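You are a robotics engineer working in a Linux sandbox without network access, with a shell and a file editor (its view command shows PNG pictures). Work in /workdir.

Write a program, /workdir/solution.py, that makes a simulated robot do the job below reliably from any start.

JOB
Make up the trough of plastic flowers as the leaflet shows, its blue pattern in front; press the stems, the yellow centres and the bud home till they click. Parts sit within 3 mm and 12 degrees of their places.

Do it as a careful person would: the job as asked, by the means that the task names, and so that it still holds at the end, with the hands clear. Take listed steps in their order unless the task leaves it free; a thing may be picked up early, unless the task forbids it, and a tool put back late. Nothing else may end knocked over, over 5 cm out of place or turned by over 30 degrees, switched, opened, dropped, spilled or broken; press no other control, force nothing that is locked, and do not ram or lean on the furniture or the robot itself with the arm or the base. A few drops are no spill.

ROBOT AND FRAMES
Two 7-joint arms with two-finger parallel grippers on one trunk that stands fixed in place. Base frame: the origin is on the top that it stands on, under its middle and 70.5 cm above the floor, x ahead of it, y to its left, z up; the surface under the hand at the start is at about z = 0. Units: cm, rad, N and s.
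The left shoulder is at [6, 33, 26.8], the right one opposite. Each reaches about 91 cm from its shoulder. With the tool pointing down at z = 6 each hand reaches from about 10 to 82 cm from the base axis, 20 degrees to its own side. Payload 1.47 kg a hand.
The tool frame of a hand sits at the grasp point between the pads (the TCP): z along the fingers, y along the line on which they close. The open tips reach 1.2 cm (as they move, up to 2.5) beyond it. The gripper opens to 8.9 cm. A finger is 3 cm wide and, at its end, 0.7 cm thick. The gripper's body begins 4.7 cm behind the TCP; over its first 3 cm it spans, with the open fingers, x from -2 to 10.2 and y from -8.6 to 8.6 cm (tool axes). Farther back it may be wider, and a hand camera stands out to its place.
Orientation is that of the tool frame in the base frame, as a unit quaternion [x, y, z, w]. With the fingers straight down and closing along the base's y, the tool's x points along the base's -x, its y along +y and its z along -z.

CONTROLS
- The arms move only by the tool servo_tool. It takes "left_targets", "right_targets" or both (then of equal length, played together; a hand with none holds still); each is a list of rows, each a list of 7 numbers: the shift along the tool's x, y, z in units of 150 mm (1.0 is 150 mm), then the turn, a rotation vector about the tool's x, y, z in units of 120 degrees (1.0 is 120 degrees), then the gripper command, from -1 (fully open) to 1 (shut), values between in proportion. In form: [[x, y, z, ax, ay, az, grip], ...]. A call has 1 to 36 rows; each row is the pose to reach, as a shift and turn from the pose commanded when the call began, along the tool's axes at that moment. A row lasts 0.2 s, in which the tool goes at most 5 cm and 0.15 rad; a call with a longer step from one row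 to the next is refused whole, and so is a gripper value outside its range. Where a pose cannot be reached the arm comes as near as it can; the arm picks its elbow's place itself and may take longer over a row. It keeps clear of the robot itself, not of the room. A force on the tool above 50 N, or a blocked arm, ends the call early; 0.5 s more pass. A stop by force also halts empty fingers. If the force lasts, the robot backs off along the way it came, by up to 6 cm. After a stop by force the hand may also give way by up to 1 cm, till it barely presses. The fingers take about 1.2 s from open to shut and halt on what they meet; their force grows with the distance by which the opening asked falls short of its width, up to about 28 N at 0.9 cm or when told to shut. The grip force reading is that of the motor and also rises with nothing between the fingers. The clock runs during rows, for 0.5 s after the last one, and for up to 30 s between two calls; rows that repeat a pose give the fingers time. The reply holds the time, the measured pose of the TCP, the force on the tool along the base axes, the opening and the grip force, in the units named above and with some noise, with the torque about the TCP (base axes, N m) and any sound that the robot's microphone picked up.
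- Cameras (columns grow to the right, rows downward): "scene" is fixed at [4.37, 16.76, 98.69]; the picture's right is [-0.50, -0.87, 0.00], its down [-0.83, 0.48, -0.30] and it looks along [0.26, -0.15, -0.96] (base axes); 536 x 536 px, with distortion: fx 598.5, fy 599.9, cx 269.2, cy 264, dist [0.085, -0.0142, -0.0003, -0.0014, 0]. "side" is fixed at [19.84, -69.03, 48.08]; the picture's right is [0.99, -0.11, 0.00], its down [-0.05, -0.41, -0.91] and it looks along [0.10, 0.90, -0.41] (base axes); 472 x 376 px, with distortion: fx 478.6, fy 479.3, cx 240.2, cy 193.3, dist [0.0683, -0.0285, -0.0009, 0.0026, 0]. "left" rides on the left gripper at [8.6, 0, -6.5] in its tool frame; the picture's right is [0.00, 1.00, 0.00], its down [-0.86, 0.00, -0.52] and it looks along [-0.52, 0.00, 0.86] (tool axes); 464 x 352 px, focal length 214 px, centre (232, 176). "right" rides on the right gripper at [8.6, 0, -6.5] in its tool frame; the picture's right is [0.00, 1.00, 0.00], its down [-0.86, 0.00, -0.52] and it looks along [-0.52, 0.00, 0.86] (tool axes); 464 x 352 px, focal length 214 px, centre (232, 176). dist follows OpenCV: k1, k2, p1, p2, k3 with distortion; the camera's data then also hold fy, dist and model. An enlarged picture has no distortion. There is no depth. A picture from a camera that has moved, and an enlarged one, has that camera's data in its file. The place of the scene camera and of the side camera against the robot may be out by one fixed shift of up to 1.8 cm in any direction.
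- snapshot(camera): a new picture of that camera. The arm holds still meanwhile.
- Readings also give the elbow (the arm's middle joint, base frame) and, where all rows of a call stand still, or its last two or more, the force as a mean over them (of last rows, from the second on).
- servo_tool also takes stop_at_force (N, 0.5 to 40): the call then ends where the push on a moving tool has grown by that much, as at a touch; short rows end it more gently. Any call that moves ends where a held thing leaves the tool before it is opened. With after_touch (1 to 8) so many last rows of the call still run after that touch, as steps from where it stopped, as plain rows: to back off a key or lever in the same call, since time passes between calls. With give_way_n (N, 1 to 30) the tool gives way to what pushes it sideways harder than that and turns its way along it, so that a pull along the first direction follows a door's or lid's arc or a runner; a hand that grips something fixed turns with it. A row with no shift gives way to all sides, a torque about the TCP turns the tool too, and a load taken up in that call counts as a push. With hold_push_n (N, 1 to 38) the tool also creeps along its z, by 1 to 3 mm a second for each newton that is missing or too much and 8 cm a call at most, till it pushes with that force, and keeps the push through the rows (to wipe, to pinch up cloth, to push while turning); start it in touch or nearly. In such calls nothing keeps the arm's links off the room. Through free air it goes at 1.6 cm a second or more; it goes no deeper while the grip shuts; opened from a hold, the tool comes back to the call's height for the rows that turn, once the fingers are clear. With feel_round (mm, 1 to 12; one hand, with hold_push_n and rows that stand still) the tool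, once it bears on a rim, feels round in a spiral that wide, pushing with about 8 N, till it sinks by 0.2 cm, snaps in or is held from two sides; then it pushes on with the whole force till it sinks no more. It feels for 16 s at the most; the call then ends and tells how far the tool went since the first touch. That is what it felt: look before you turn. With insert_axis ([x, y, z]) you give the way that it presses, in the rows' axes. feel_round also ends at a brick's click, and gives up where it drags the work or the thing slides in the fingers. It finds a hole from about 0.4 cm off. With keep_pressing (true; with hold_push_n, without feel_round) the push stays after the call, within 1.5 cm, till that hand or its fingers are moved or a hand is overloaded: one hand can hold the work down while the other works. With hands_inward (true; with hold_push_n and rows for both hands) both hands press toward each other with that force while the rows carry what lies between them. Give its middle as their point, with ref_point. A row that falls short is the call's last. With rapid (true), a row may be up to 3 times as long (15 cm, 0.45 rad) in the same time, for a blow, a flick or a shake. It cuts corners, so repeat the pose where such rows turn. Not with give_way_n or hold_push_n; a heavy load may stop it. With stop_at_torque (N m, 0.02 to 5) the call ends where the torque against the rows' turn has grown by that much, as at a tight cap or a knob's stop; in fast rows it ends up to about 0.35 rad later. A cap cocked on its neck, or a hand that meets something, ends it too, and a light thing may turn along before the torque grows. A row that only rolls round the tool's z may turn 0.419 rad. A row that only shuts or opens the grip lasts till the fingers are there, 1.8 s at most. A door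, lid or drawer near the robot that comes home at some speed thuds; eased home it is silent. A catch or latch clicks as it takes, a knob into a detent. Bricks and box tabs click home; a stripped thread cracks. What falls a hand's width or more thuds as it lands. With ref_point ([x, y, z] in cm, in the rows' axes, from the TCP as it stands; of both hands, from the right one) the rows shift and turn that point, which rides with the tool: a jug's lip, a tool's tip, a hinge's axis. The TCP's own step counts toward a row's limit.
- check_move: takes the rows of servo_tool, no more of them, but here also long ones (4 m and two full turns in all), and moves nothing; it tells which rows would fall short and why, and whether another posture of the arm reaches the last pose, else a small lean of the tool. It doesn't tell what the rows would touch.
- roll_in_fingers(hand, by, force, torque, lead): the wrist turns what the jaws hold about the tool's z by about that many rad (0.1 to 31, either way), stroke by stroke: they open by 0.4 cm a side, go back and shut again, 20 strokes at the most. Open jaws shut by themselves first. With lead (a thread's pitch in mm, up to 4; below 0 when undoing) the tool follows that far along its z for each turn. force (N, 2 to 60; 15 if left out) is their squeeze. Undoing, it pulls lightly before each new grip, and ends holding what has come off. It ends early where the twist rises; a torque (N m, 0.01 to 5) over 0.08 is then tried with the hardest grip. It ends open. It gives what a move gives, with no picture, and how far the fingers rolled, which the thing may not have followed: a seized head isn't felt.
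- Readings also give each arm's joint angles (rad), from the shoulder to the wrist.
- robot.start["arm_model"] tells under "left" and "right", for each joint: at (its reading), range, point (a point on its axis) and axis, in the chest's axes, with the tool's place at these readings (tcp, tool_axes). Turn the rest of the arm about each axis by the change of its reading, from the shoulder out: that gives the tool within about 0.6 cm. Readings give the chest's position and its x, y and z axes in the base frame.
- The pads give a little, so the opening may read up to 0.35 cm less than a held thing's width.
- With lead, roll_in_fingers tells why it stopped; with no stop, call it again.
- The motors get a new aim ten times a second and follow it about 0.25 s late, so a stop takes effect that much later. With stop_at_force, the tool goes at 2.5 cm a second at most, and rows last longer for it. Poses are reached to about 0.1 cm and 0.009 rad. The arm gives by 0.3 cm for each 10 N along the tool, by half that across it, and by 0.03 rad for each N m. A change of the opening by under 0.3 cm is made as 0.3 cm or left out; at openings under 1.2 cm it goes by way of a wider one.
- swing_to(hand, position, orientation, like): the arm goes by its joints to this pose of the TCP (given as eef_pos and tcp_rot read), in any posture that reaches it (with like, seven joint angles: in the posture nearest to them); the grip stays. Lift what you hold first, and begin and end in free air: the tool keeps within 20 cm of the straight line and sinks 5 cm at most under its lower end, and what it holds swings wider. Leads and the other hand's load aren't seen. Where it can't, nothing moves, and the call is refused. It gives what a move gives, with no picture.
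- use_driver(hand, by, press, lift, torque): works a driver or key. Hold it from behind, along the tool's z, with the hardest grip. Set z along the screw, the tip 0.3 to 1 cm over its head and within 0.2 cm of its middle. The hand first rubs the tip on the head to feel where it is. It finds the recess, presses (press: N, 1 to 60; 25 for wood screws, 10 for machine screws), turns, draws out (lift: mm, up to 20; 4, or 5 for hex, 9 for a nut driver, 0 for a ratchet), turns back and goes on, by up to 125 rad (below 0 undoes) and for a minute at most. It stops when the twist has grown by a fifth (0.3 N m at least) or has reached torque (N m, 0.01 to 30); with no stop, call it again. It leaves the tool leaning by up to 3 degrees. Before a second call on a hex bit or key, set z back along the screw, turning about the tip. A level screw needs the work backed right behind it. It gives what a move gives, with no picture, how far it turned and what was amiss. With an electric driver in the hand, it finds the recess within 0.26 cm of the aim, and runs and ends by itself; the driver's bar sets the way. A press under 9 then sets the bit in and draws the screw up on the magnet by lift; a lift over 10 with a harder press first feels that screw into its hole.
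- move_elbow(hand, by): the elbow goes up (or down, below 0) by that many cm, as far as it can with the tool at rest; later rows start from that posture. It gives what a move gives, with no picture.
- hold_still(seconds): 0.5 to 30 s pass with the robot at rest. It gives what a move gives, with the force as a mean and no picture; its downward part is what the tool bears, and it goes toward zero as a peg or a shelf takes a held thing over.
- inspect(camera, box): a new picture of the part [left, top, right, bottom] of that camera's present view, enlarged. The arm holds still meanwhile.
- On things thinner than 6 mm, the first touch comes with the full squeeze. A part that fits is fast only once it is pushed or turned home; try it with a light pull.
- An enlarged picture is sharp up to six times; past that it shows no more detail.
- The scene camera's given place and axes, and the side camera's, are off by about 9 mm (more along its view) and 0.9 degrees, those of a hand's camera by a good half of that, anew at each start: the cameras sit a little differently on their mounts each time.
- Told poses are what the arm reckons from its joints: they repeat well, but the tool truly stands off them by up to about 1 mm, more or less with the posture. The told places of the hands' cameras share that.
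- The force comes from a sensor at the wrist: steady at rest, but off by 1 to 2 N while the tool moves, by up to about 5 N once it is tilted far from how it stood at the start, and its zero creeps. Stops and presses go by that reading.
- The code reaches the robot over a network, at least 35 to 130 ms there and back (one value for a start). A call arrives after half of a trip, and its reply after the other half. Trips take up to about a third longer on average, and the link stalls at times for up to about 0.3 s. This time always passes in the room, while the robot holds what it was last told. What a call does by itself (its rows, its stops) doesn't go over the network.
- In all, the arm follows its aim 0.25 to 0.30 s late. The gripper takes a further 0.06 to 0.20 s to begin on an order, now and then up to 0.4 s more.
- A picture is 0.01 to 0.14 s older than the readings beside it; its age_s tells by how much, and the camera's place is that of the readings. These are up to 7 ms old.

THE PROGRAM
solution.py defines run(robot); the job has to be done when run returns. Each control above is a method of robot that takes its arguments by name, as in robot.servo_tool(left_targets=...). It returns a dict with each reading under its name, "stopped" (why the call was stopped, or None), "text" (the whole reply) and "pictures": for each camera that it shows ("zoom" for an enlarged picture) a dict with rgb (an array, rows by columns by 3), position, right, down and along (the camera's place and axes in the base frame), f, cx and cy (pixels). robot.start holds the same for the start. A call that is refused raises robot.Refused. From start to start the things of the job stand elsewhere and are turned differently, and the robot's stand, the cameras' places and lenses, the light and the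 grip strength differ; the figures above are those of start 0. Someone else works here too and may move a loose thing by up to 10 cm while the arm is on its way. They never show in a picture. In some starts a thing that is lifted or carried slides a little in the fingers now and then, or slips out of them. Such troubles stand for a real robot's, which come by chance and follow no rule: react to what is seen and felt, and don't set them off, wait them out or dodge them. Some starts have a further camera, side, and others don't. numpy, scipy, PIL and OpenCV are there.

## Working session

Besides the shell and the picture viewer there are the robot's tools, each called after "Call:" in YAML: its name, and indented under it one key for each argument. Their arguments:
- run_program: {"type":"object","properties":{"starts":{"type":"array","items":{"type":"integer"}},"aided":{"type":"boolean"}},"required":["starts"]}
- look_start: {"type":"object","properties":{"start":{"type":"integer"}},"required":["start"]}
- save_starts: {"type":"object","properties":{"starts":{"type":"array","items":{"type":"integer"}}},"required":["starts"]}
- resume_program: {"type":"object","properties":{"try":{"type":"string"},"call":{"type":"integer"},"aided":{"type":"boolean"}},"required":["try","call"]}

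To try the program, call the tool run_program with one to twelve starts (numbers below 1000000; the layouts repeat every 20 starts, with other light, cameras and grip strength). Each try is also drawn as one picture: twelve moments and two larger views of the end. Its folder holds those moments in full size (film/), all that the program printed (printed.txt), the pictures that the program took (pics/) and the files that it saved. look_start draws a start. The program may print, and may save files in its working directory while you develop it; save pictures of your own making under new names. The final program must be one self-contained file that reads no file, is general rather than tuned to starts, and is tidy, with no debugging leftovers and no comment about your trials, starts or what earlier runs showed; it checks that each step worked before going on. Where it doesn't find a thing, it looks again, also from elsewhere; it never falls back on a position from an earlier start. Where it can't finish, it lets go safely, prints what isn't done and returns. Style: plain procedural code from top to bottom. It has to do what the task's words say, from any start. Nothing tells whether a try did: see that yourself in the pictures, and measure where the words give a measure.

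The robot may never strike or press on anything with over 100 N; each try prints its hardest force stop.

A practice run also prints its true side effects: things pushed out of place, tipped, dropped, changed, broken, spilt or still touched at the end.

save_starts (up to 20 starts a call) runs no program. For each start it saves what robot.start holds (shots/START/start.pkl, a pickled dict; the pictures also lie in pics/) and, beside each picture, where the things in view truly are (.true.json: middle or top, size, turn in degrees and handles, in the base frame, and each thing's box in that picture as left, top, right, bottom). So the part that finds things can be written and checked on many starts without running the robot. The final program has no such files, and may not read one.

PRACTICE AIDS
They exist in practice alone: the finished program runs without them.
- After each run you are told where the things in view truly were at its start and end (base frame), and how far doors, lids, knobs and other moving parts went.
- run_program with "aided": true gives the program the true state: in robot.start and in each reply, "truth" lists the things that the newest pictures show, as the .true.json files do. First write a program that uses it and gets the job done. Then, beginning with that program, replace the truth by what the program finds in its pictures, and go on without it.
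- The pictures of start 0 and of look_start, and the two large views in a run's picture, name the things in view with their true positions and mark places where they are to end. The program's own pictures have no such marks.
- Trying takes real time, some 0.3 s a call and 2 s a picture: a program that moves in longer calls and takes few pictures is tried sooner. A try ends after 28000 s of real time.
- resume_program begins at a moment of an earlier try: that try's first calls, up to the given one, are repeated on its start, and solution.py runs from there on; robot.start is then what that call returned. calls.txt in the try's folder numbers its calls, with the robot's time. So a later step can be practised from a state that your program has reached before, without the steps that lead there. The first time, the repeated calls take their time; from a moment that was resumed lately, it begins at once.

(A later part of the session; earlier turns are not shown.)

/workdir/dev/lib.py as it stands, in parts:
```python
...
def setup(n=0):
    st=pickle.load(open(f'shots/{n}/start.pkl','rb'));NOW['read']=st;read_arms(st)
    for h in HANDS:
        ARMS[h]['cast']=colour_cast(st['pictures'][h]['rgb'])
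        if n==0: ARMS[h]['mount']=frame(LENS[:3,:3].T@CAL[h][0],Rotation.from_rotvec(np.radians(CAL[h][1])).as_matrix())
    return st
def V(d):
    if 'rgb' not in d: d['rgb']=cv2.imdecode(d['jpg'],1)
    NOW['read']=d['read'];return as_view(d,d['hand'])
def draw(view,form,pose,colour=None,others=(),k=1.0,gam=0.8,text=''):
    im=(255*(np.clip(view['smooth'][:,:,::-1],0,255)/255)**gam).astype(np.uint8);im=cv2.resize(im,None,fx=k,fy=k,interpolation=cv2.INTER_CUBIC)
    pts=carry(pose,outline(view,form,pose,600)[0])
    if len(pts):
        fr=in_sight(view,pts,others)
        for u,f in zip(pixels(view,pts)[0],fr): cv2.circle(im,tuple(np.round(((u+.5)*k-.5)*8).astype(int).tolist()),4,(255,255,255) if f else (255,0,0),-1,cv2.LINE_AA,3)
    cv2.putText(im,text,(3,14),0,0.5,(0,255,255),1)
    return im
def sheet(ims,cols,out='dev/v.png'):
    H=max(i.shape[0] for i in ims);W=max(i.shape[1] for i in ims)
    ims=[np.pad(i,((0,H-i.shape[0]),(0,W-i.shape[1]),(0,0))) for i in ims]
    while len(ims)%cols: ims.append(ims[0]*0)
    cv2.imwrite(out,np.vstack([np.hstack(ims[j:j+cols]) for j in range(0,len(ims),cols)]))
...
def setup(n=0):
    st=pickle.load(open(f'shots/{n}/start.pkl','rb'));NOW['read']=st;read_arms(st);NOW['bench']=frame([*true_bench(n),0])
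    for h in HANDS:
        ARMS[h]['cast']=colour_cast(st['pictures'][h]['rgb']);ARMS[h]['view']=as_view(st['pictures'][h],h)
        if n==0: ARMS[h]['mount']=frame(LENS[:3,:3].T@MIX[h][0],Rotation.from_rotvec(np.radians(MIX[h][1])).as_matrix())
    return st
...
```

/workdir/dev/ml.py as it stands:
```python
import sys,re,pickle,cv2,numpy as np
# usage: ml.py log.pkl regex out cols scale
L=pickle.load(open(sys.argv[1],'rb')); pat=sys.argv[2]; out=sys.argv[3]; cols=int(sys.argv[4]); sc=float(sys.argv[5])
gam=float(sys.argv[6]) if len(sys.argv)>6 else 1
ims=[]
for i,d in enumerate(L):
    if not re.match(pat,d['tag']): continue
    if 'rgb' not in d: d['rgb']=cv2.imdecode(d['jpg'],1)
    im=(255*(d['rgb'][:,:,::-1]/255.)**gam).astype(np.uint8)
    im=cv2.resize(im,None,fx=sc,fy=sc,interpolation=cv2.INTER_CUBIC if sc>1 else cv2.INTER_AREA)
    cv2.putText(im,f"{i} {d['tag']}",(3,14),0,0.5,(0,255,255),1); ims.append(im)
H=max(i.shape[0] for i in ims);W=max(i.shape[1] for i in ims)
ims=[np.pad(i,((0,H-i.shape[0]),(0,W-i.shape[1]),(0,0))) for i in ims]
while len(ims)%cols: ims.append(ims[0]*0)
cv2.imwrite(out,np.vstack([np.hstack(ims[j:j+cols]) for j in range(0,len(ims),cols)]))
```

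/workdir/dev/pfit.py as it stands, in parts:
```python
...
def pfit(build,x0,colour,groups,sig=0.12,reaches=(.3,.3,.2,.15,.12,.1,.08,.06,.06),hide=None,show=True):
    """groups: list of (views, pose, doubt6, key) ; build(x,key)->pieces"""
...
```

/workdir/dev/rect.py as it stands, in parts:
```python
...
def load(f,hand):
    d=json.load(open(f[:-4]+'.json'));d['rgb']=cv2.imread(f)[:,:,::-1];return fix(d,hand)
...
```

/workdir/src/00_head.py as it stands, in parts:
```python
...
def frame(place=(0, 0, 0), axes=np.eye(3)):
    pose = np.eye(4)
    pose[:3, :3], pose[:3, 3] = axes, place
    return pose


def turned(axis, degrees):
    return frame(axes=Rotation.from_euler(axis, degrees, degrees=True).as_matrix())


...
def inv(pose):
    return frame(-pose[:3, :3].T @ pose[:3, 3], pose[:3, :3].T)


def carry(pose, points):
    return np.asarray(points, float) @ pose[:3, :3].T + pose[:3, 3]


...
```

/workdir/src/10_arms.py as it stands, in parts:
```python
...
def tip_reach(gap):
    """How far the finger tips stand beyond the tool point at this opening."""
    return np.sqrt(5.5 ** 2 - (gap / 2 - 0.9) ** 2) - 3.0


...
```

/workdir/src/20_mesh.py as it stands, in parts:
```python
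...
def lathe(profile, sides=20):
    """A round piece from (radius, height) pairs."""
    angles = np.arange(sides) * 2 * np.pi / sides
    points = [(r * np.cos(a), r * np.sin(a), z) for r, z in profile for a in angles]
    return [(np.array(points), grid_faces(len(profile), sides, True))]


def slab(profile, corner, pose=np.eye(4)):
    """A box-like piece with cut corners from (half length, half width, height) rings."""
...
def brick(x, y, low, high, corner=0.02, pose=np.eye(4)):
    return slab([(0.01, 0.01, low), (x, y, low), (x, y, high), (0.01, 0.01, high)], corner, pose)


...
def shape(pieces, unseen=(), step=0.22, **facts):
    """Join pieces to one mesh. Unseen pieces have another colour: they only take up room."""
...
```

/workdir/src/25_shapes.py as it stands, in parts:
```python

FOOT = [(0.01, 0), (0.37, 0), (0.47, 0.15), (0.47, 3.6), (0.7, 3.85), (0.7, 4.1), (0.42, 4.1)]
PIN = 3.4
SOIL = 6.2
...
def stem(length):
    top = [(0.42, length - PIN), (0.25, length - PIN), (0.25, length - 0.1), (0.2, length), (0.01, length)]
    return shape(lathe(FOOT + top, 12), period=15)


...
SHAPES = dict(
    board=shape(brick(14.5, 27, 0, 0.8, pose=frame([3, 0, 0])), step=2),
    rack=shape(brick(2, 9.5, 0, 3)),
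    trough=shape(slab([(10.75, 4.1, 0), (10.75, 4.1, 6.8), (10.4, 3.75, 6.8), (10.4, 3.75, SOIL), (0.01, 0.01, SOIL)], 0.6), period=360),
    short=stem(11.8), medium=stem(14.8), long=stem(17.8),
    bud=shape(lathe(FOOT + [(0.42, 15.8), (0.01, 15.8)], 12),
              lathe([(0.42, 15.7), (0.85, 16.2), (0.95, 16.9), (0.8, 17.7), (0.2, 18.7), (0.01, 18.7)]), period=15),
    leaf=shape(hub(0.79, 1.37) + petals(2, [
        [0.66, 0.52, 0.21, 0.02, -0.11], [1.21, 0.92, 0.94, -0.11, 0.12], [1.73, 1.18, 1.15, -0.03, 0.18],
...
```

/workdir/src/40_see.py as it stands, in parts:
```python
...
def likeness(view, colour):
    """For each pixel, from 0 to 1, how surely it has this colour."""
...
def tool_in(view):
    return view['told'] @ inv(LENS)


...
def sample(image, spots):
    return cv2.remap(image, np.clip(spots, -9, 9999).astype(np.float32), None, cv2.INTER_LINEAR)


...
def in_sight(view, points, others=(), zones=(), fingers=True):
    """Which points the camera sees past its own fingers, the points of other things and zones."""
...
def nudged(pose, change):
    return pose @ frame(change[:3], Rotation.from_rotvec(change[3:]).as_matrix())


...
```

```bash
cd /workdir; d=$(ls -d runs/* | tail -1); cat $d/printed.txt; python dev/ml.py $d/log.pkl 'bud|long|foot|props' dev/v.png 5 0.8 0.8
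```

```text
right [-0.68  0.27  0.85] [-0.17  0.35  0.09] [30.69  8.08  0.86] -89.99792991219208
left [-0.23  0.54 -0.19] [-0.14  0.38 -0.27] [30.53  7.97  0.84] -90.16874456220421
time 55.2 51.21090388298035
swing [-0.04  0.03 -0.01 -0.11  0.   -0.11]
zero [-0.04  0.03  0.   -0.11  0.   -0.11]
zero [-0.04  0.03  0.   -0.11  0.   -0.11]
zero [-0.04  0.03  0.   -0.11  0.   -0.11]
zero [-0.04  0.03  0.   -0.11  0.   -0.11]
still [-0.04  0.03  0.   -0.11  0.   -0.11]
still [-0.04  0.03  0.   -0.11  0.   -0.11]
still [-0.04  0.03  0.   -0.11  0.   -0.11]
updown [ 0.01  0.01  0.99 -0.11  0.   -0.11] [ 0.02  0.02 -0.05 -0.11  0.   -0.11]
updown [ 0.01  0.02  0.98 -0.11  0.   -0.11] [-0.04  0.04 -0.01 -0.11  0.   -0.11]
updown [ 0.    0.03  0.98 -0.11  0.   -0.11] [ 0.03  0.   -0.03 -0.11  0.   -0.11]
updown [-0.02  0.03  1.03 -0.11  0.   -0.11] [ 0.    0.   -0.03 -0.11  0.   -0.11]
updown [-0.04  0.01  1.   -0.11  0.   -0.11] [-0.02  0.   -0.03 -0.11  0.   -0.11]
updown [-0.05  0.03  1.03 -0.11  0.   -0.11] [-0.03  0.   -0.01 -0.11  0.   -0.11]
down [-0.03  0.   -0.36 -0.11  0.   -0.11]
down [-0.01 -0.02 -0.57 -0.11  0.   -0.11]
down [-0.01 -0.03 -0.91 -0.11  0.   -0.11]
down [-0.01 -0.03 -1.19 -0.11  0.   -0.11]
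down [-0.02  0.   -1.49 -0.11  0.   -0.11]
down [-0.05 -0.04 -1.77 -0.11  0.   -0.11]
down [-0.04 -0.02 -2.1  -0.11  0.   -0.11]
down [-0.04 -0.02 -2.39 -0.11  0.   -0.11]
x [-0.03 -0.02 -2.37 -0.11  0.   -0.11]
x [ 0.1   0.03 -2.37 -0.11  0.   -0.11]
x [ 0.09  0.02 -2.37 -0.11  0.   -0.11]
x [ 0.09  0.02 -2.37 -0.11  0.   -0.11]
x [ 0.09  0.03 -2.37 -0.11  0.   -0.11]
x [ 0.17 -0.03 -2.37 -0.11  0.   -0.11]
down rest [ 0.19 -0.02 -2.67 -0.11  0.   -0.11]
down rest [ 0.2  -0.03 -2.93 -0.11  0.   -0.11]
down rest [ 0.18 -0.06 -3.31 -0.11  0.   -0.11]
down rest [ 0.17 -0.02 -3.62 -0.11  0.   -0.11]
```

View /workdir/dev/v.png

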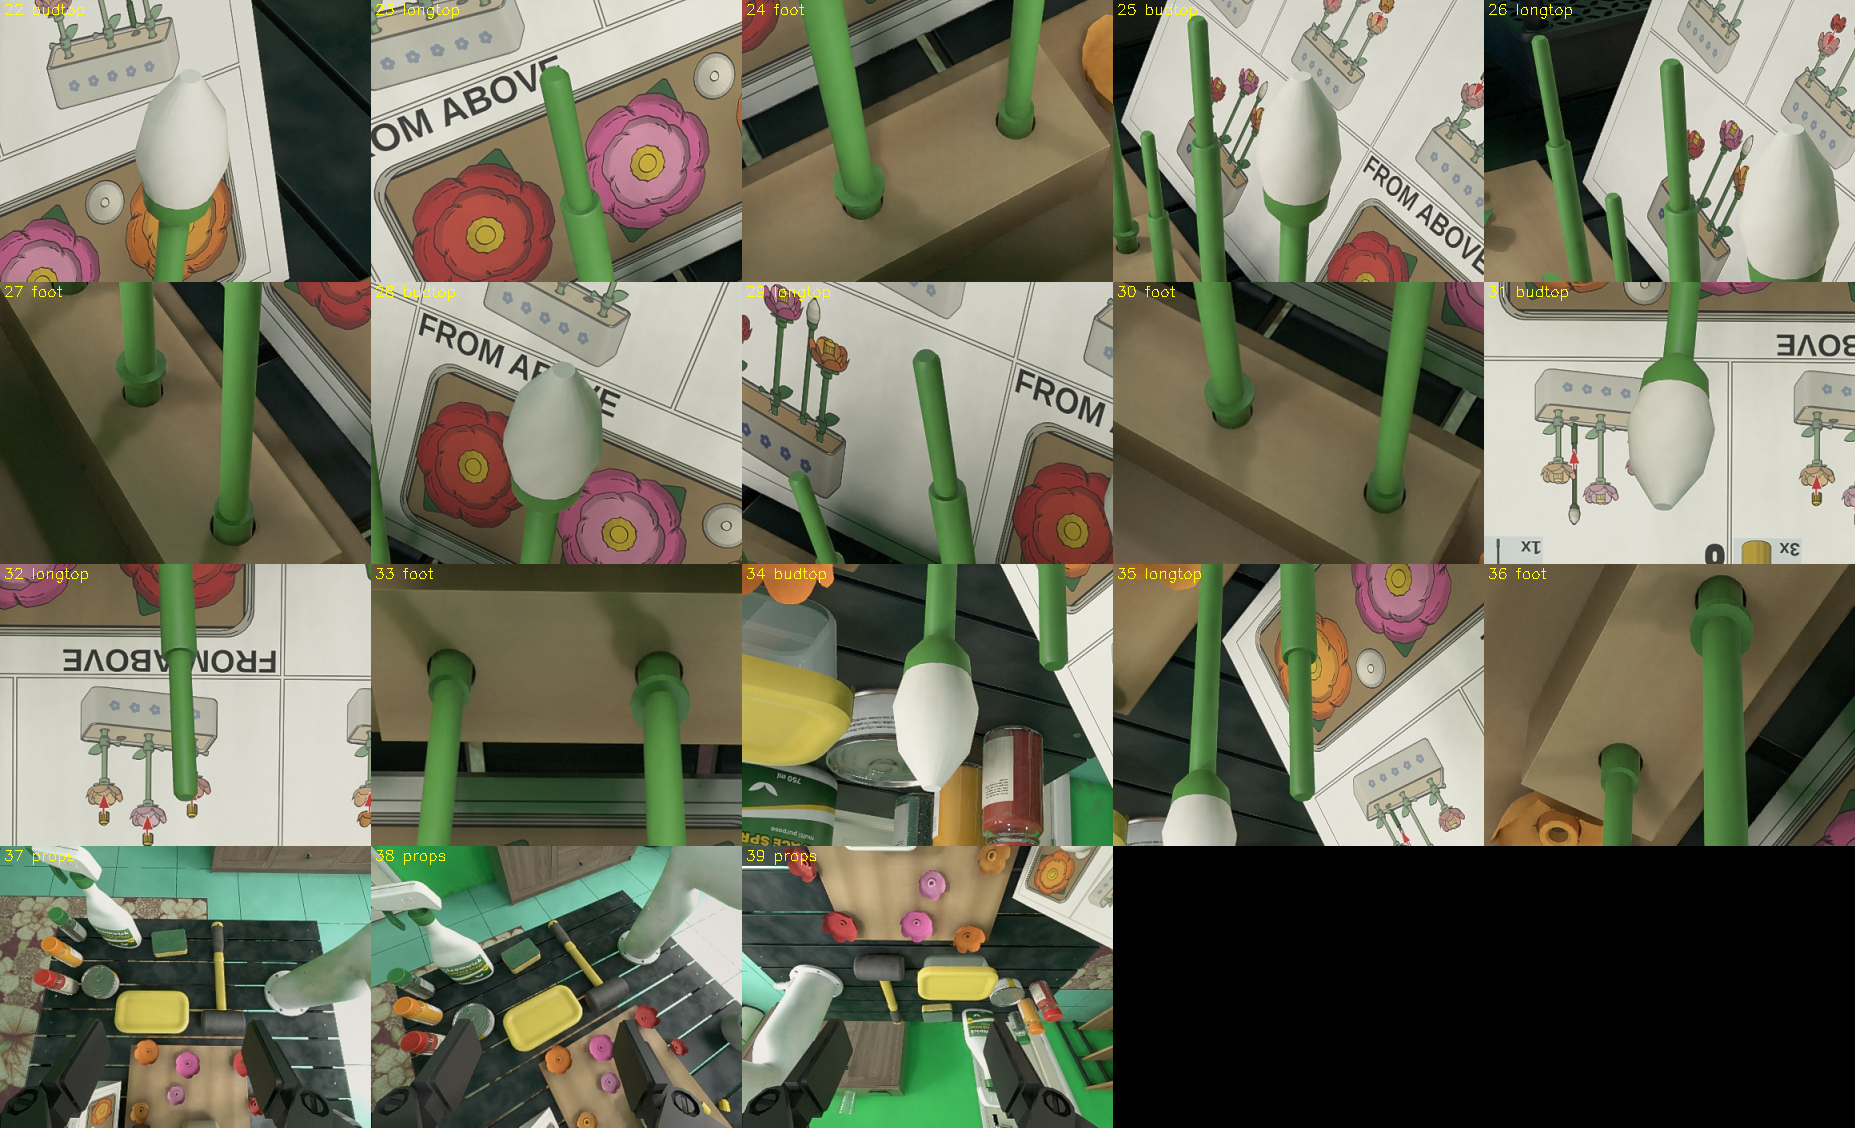

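```bash
cd /workdir; cat > /tmp/a.py <<'E'
exec(open('/workdir/dev/pfit.py').read())
setup(0);L=pickle.load(open('runs/016_start0/log.pkl','rb'))
vs=[V(d) for d in L]
def build(x,key):
    rf,zc0,zc1,rc,rs,pin,rp,ch,rt=x
    return lathe([(0.01,2.6),(rf,2.6),(rf,zc0),(rc,zc0),(rc,zc1),(rs,zc1),(rs,17.8-pin),(rp,17.8-pin),(rp,17.8-ch),(rt,17.8),(0.01,17.8)],16)
hide=lambda v,p: in_sight(v,p,())&(p[:,2]>4.0)
x,d=pfit(build,[.47,3.85,4.1,.7,.42,3.4,.25,.12,.15],'green',[([vs[k] for k in(23,24,25,26,27,29,30,32,33,35,36)],frame([44,5.5,.8]),(.3,.3,.3,1,1,.01),'long')],hide=hide,sig=.2)
E
python /tmp/a.py
```

```text
med mm [0.03, 0.03, 0.07, 0.04, 0.08, 0.01, 0.05, 0.03, 0.05, 0.03, 0.05]
x [0.566, 3.853, 4.062, 0.696, 0.42, 3.647, 0.257, 0.115, 0.188]
long [43.993  5.428  0.78 ] tilt 0.1 hd 0.0
```

View /workdir/dev/v.png

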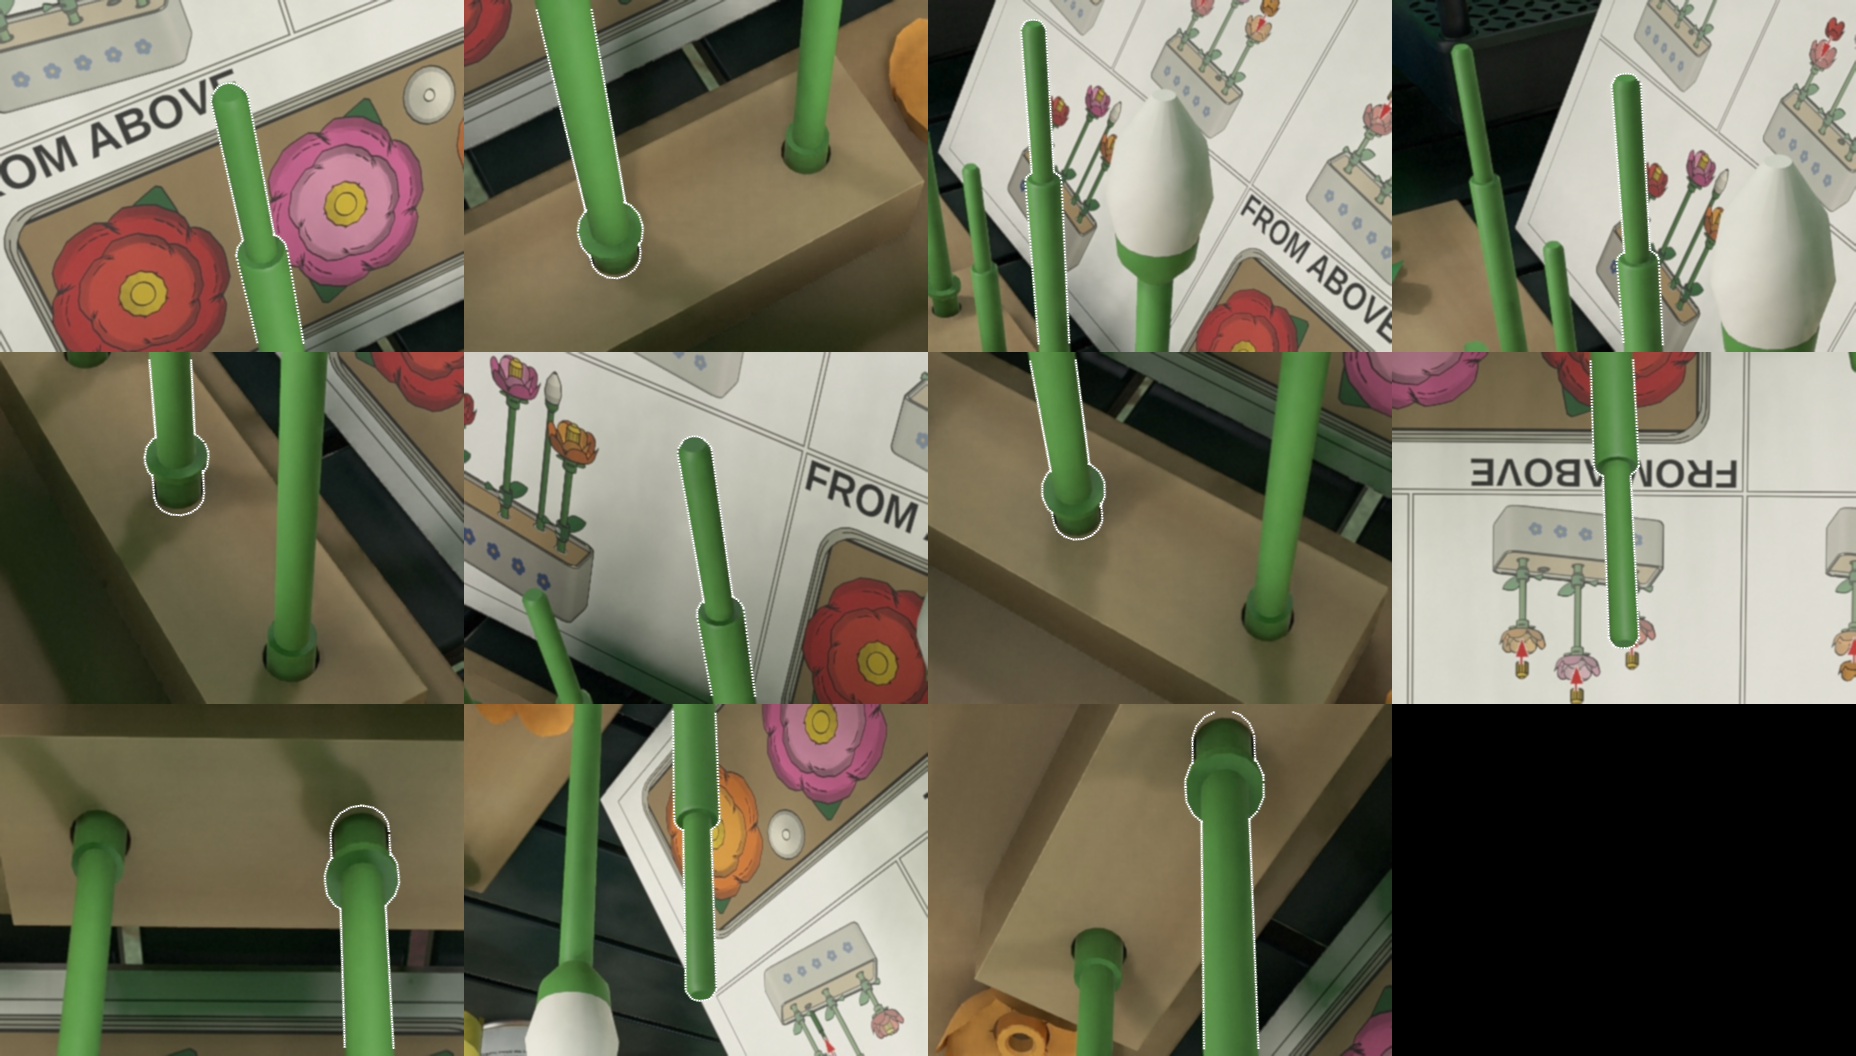

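```bash
cd /workdir; cat > /tmp/a.py <<'E'
exec(open('/workdir/dev/pfit.py').read())
setup(0);L=pickle.load(open('runs/016_start0/log.pkl','rb'))
vs=[V(d) for d in L]
def build(x,key):
    rf,zc,rs,z0,r1,z1,r2,z2=x
    return lathe([(0.01,2.6),(rf,2.6),(rf,zc),(rs,zc),(rs,z0),(r1,z1),(r2,z2),(0.01,z2)],16)
hide=lambda v,p: in_sight(v,p,())&(p[:,2]>4.3)&(p[:,2]<X+.7)
X=14.9
ims=[]
prof=[(0.01,2.6),(.5,2.6),(.5,3.85),(.42,3.85),(.42,14.2),(.78,14.7),(.85,15.0),(1.1,16.2),(0.9,17.0),(0.25,18.3),(0.01,18.3)]
f=shape(lathe(prof,16))
from scipy.optimize import minimize
# white head: edges of 'grey'
def build2(x,key):
    return lathe([(0.01,x[0]),(x[1],x[0]),(x[2],x[3]),(x[4],x[5]),(x[6],x[7]),(0.01,x[7])],16)
x,d=pfit(build,[.5,3.85,.42,14.0,.75,14.5,.82,14.9],'green',[([vs[k] for k in(22,24,25,27,28,30,31,33,34,36)],frame([44,.43,.78]),(.1,.1,.01,.3,.3,.01),'bud')],hide=hide,sig=.4,reaches=(.6,.5,.4,.3,.2,.15,.1,.08))
a=cv2.imread('dev/v.png')
x,d=pfit(build2,[14.9,.82,1.08,16.0,.9,16.8,.25,18.0],'grey',[([vs[k] for k in(22,26,28,34)],frame([44,.43,.78]),(.1,.1,.01,.3,.3,.01),'bud')],sig=.4,reaches=(.6,.5,.4,.3,.2,.15,.1,.08))
cv2.imwrite('dev/v.png',np.vstack([a,cv2.imread('dev/v.png')])[::1])
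E
python /tmp/a.py; python - <<'E'
import pickle
L=pickle.load(open('/workdir/runs/013_start0/log.pkl','rb'));print([(i,d['tag']) for i,d in enumerate(L)])
E
```

```text
med mm [0.05, 0.03, 0.07, 0.03, 0.02, 0.04, 0.02, 0.03, 0.11, 0.07]
x [0.494, 3.677, 0.361, 13.925, 0.358, 14.738, 0.409, 14.949]
bud [44.003  0.424  0.78 ] tilt 0.2 hd -0.0
med mm [0.04, 0.09, 0.26, 0.08]
x [15.928, 0.764, 0.816, 16.037, 0.897, 16.366, 0.34, 18.554]
bud [43.985  0.55   0.781] tilt 0.3 hd 0.0
[(0, 'longh'), (1, 'longh'), (2, 'longin'), (3, 'longout'), (4, 'medh'), (5, 'medh'), (6, 'medin'), (7, 'medout'), (8, 'shorth'), (9, 'shorth'), (10, 'shortin'), (11, 'shortout')]
```

View /workdir/dev/v.png

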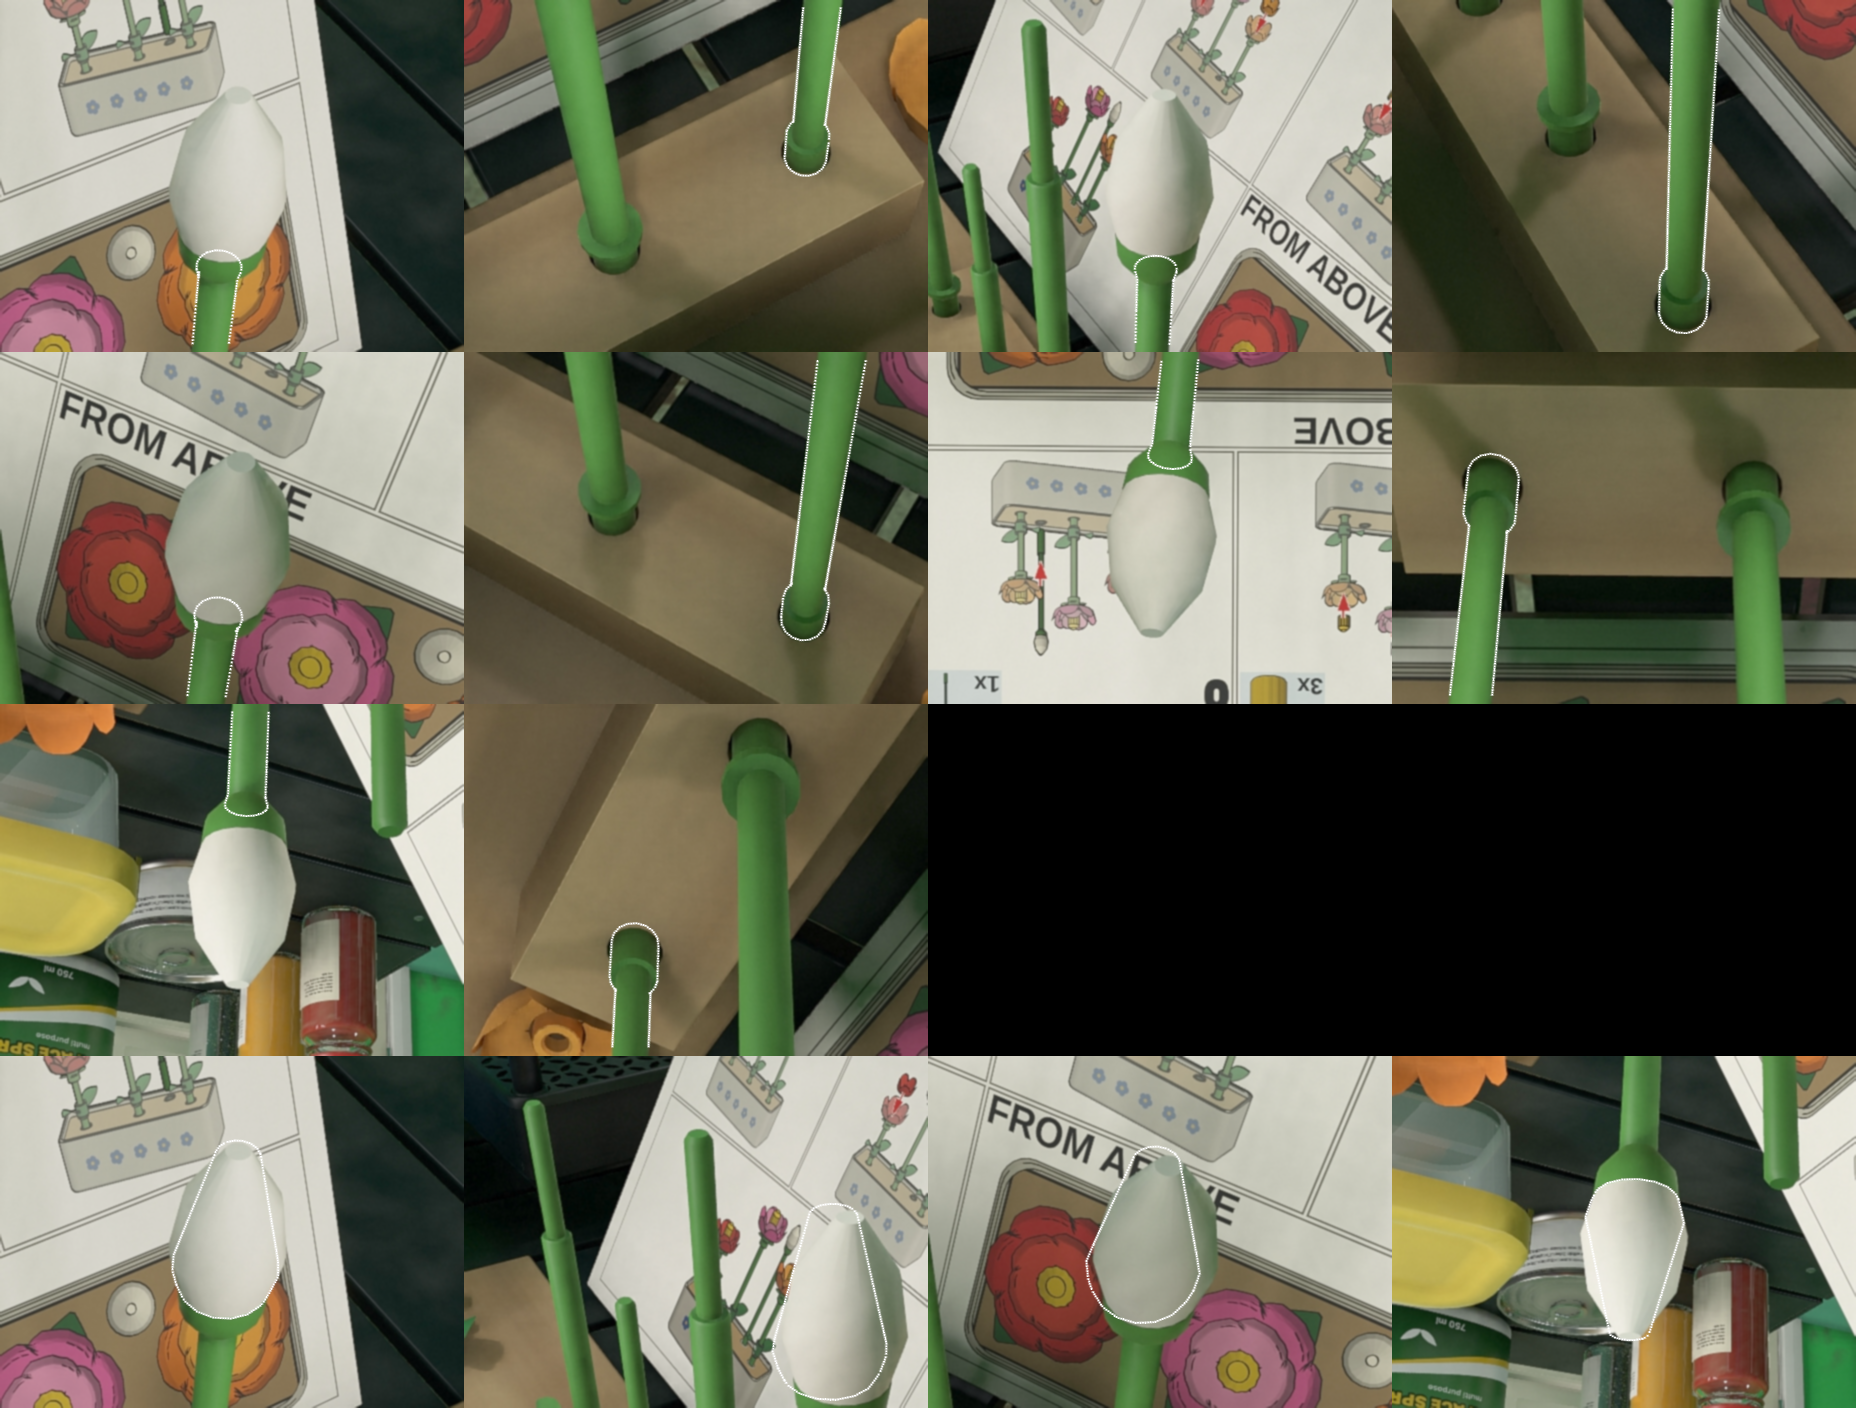

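```bash
cd /workdir; cat > /tmp/a.py <<'E'
exec(open('/workdir/dev/pfit.py').read())
setup(0);L=pickle.load(open('runs/016_start0/log.pkl','rb'))
vs=[V(d) for d in L]
def build(x,key):
    return lathe([(0.01,10),(.36,10),(.36,x[0]),(x[1],x[2]),(x[3],x[4]),(x[5],x[6]),(x[7],x[8]),(x[9],x[10]),(0.01,x[10])],16)
for v in vs: v['maps']['gw']=np.clip(likeness(v,'green')+likeness(v,'grey'),0,1)
_fe=find_edges
def find_edges(view,colour,spots,across,reach):
    steps=np.arange(-reach-1,reach+2);line=spots[:,None]+steps[:,None]*across[:,None];sh=sample(view['smooth'],line)
    sl=np.linalg.norm(np.gradient(np.sqrt(sh+20),axis=1),axis=2)[:,1:-1]/(1+(steps[1:-1]/reach)**2)
    return sl.argmax(1)-reach+0.,sl.max(1)>.08
x,d=pfit(build,[14.9,.72,15.45,.76,15.95,.92,16.7,.8,17.5,.2,18.55],'green',[([vs[k] for k in(22,25,26,28,31,34)],frame([44,.43,.78]),(.03,.03,.01,.2,.2,.01),'bud')],sig=.2,reaches=(.15,.12,.1,.08,.06),hide=lambda v,p:in_sight(v,p,())&(p[:,2]>12))
a=cv2.imread('dev/v.png');find_edges=_fe
L=pickle.load(open('runs/013_start0/log.pkl','rb'));ws=[V(d) for d in L]
print([ (w['hand'],tool_in(w)[:3,3]) for w in ws[:2]])
sheet([draw(w,SHAPES['long'],frame([0,0,-50])) for w in ws[:4]],4)
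cv2.imwrite('dev/v.png',np.vstack([a,cv2.imread('dev/v.png')])[::1])
E
python /tmp/a.py
```

```text
med mm [0.0, 0.01, 0.04, 0.01, 0.0, 0.01]
x [14.812, 0.748, 15.335, 0.801, 15.928, 0.98, 16.643, 0.809, 17.625, 0.191, 18.539]
bud [44.004  0.463  0.78 ] tilt 0.1 hd -0.0
[('left', array([30.54,  7.93, 23.09])), ('right', array([ 30.02, -17.  ,  22.03]))]
```

View /workdir/dev/v.png

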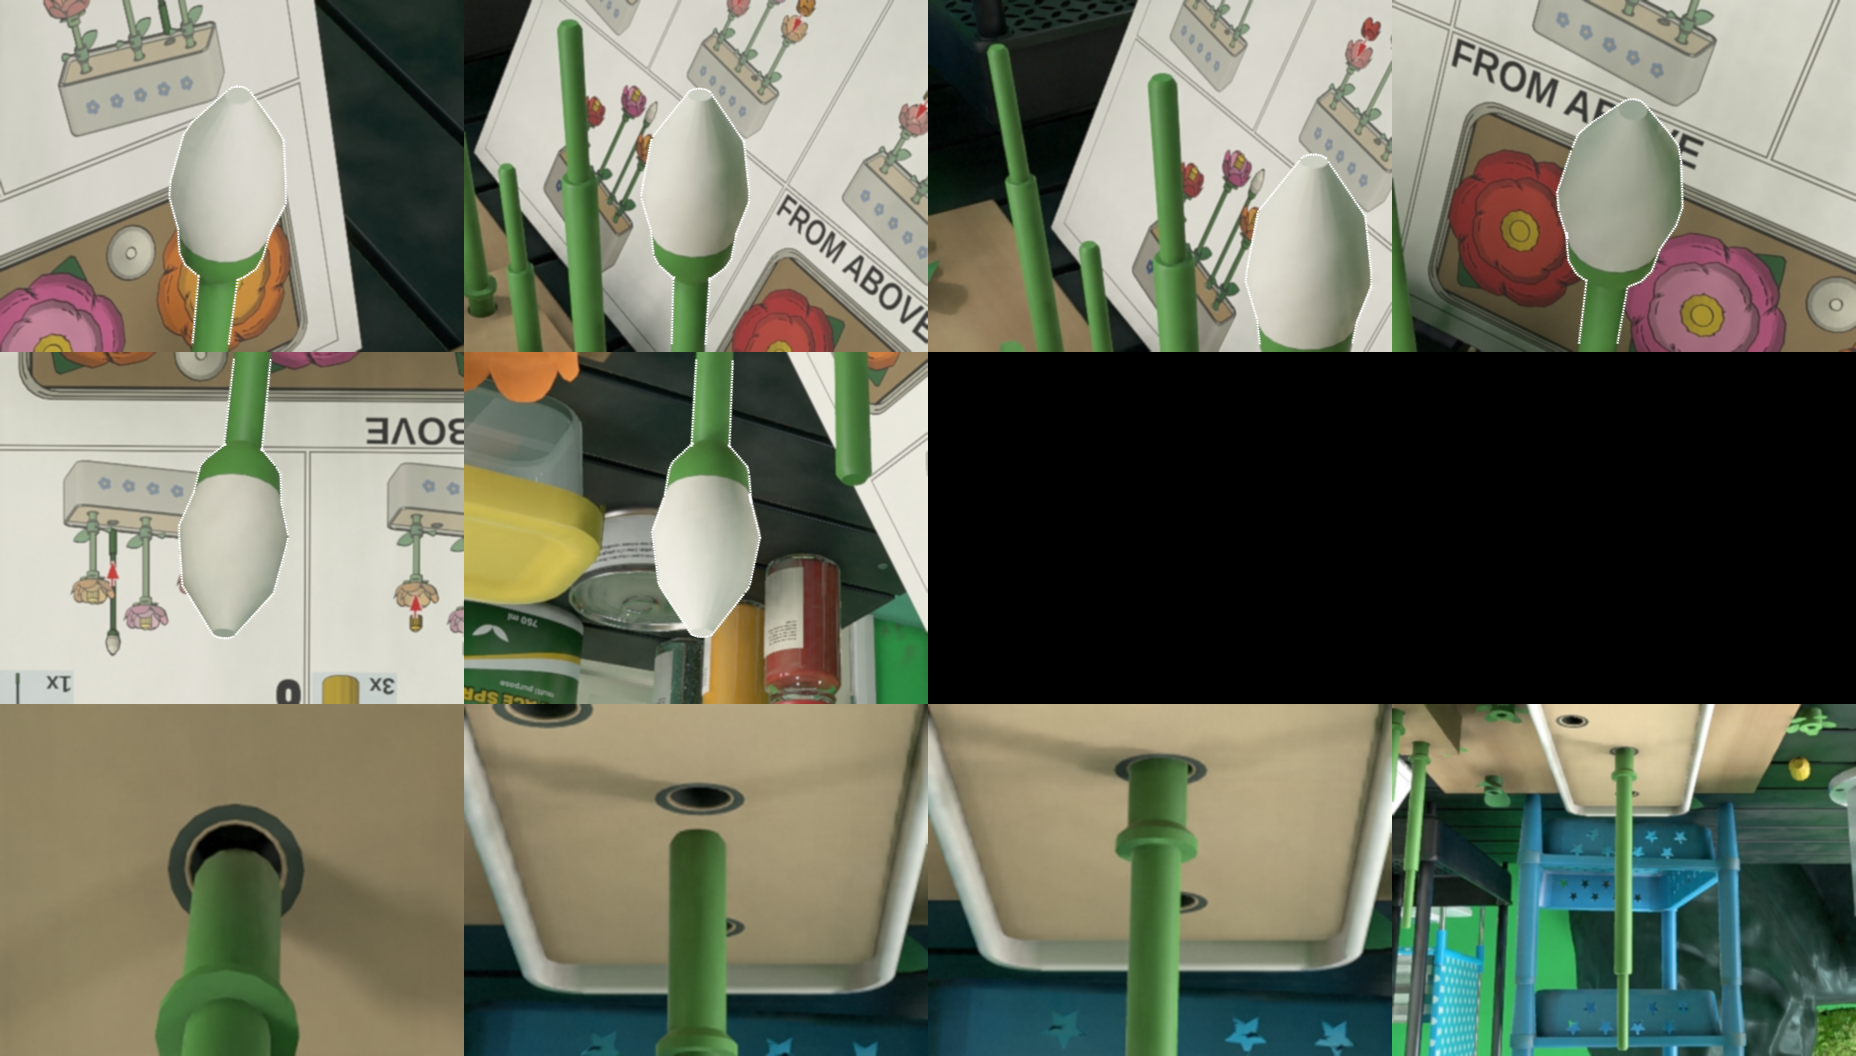

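```bash
cd /workdir; python - <<'E'
s=open('src/25_shapes.py').read()
s=s.replace("FOOT = [(0.01, 0), (0.37, 0), (0.47, 0.15), (0.47, 3.6), (0.7, 3.85), (0.7, 4.1), (0.42, 4.1)]\nPIN = 3.4","FOOT = [(0.01, 0), (0.38, 0), (0.49, 0.15), (0.49, 3.7)]\nCOLLAR = 4.06\nPIN = 3.65")
s=s.replace("""    top = [(0.42, length - PIN), (0.25, length - PIN), (0.25, length - 0.1), (0.2, length), (0.01, length)]
    return shape(lathe(FOOT + top, 12), period=15)""","""    shaft = [(0.7, 3.85), (0.7, COLLAR), (0.42, COLLAR), (0.42, length - PIN)]
    pin = [(0.26, length - PIN), (0.26, length - 0.12), (0.19, length), (0.01, length)]
    return shape(lathe(FOOT + shaft + pin, 14), period=15)""")
a=s.index("    bud=shape");b=s.index("    leaf=shape")
s=s[:a]+"""    bud=shape(lathe(FOOT + [(0.36, 3.7), (0.36, 14.8), (0.75, 15.33), (0.8, 15.93), (0.01, 15.93)], 14),
              lathe([(0.8, 15.93), (0.98, 16.64), (0.81, 17.62), (0.19, 18.54), (0.01, 18.54)]), period=15),
"""+s[b:]
s=s.replace("slab([(10.75, 4.1, 0), (10.75","slab([(10.4, 3.75, 0), (10.75")
open('src/25_shapes.py','w').write(s)
E
cat > /tmp/a.py <<'E'
exec(open('/workdir/dev/pfit.py').read())
setup(0);L=pickle.load(open('runs/016_start0/log.pkl','rb'))
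vs=[V(L[k]) for k in(3,10,14,21)];print([(v['hand'],v['gap']) for v in vs])
L=pickle.load(open('runs/014_start0/log.pkl','rb'));print([(i,d['tag'],d['hand'],d['read'][d['hand']+'_finger_gap']) for i,d in enumerate(L) if 'f' in d['tag']][:20])
vs+=[V(L[k]) for k in(30,36)]
def build(x,gap):
    rx,rz,rc,pt,px,pz,pc,bx,bz,bt,dy=x
    pieces=[]
    for side in (0,180):
        pose = turned('z', side) @ frame([0, gap / 2+dy, tip_reach(gap) - 2]) @ turned('x', -90)
        pieces += brick(rx, rz, 0, pt, rc, pose) + brick(px, pz, pt, 0.7, pc, pose) + brick(bx, bz, 0.7, bt, 0.35, pose)
    return pieces
DRIFT=.01
x,d=pfit(build,[1.4,1.88,.25,.2,1.5,2,.3,.75,1.3,1.3,0],'dark',[([v],tool_in(v),(.06,.06,.06,.05,.05,.05),v['gap']) for v in vs],sig=.1,reaches=(.3,.2,.15,.12,.1,.08,.06,.04),hide=lambda v,p:carry(inv(tool_in(v)),p)[:,2]>tip_reach(v['gap'])-3.2,show=False)
print(d[:36].reshape(6,6)[:,:3])
sheet([draw(v,shape(build(x,v['gap'])),nudged(tool_in(v),d[6*k:6*k+6]),k=1.35,gam=.6) for k,v in enumerate(vs)],3)
E
python /tmp/a.py
```

```text
[('right', 4.99), ('right', 4.99), ('left', 4.99), ('left', 4.99)]
[(4, 'leaf_table', 'left', 8.87), (5, 'leaf_table', 'left', 8.87), (6, 'leaf_table', 'left', 8.87), (7, 'leaf_pre', 'left', 4.0), (8, 'leaf_own', 'left', 0.55), (9, 'leaf_side', 'right', 8.87), (10, 'leaf_side', 'right', 8.87), (11, 'leaf_side', 'right', 8.87), (12, 'leaf_side', 'right', 8.87), (13, 'leaf_side', 'right', 8.87), (14, 'leaf_own', 'left', 0.55)]
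med mm [0.02, 0.02, 0.02, 0.02, 0.01, 0.01]
x [1.516, 1.984, 0.204, 0.003, 1.526, 1.993, 0.11, 0.711, 1.332, 1.407, 0.01]
4.99 [27.395  5.193 29.155] tilt 161.7 hd -10.5
4.99 [43.326  5.813 29.198] tilt 162.1 hd -10.3
4.99 [27.56  11.169 29.242] tilt 161.9 hd 25.4
4.99 [43.511 11.119 29.342] tilt 162.0 hd 24.7
0.64 [21.896  5.259 10.43 ] tilt 179.8 hd -179.4
0.64 [29.989  1.481 31.262] tilt 129.7 hd 89.6
[[ 0.079 -0.009 -0.   ]
 [ 0.081 -0.009 -0.014]
 [ 0.071  0.002 -0.042]
 [ 0.07   0.001 -0.042]
 [ 0.021  0.004  0.02 ]
 [ 0.02   0.001  0.021]]
```

View /workdir/dev/v.png

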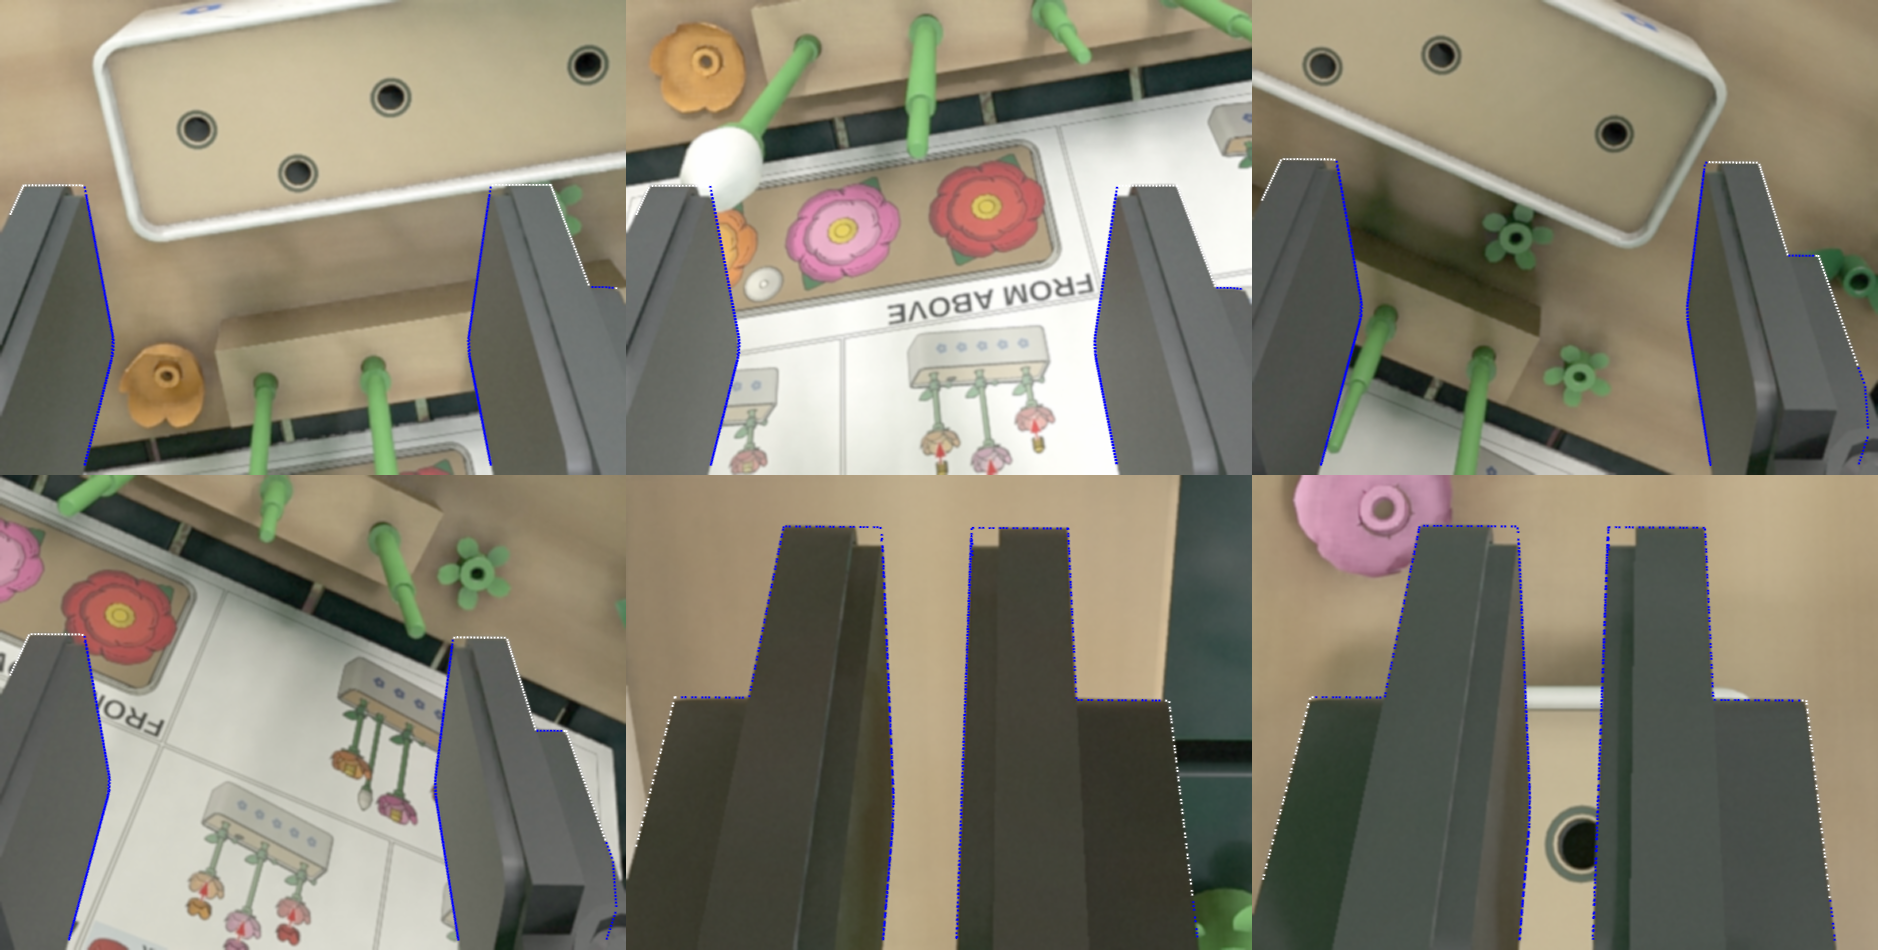

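```bash
cd /workdir; sed -i 's/rx,rz,rc,pt,px,pz,pc,bx,bz,bt,dy=x/rx,rz,rc,pt,px,pz,pc,bx,bz,bt,dy=x;pt=.2;px=1.5;dy=0/; s/\[1.4,1.88,.25,.2,1.5,2,.3,.75,1.3,1.3,0\]/[1.43,1.92,.12,.2,1.5,2,.11,.71,1.33,1.4,0]/; s/reaches=(.3,.2,.15,.12,.1,.08,.06,.04)/reaches=(.15,.12,.1,.08,.06,.04)/; s/(.06,.06,.06,.05,.05,.05)/(.1,.1,.1,.05,.05,.05)/' /tmp/a.py; python /tmp/a.py | tail -14; python - <<'E'
import cv2
a=cv2.imread('/workdir/dev/v.png');cv2.imwrite('/workdir/dev/v.png',a[475:])
E
```

```text
med mm [0.02, 0.01, 0.03, 0.02, 0.03, 0.03]
x [1.508, 1.952, 0.282, 0.2, 1.5, 2.057, 0.179, 0.723, 1.302, 1.392, -0.0]
4.99 [27.361  5.2   29.162] tilt 161.7 hd -10.4
4.99 [43.294  5.82  29.206] tilt 162.1 hd -10.3
4.99 [27.528 11.159 29.258] tilt 161.9 hd 25.5
4.99 [43.48  11.108 29.36 ] tilt 162.0 hd 24.6
0.64 [21.889  5.163 10.515] tilt 179.9 hd 148.1
0.64 [29.982  1.485 31.393] tilt 129.7 hd 89.8
[[ 0.113 -0.009  0.004]
 [ 0.115 -0.008 -0.011]
 [ 0.107  0.006 -0.047]
 [ 0.107  0.005 -0.05 ]
 [ 0.117  0.011 -0.065]
 [ 0.118  0.008 -0.066]]
```

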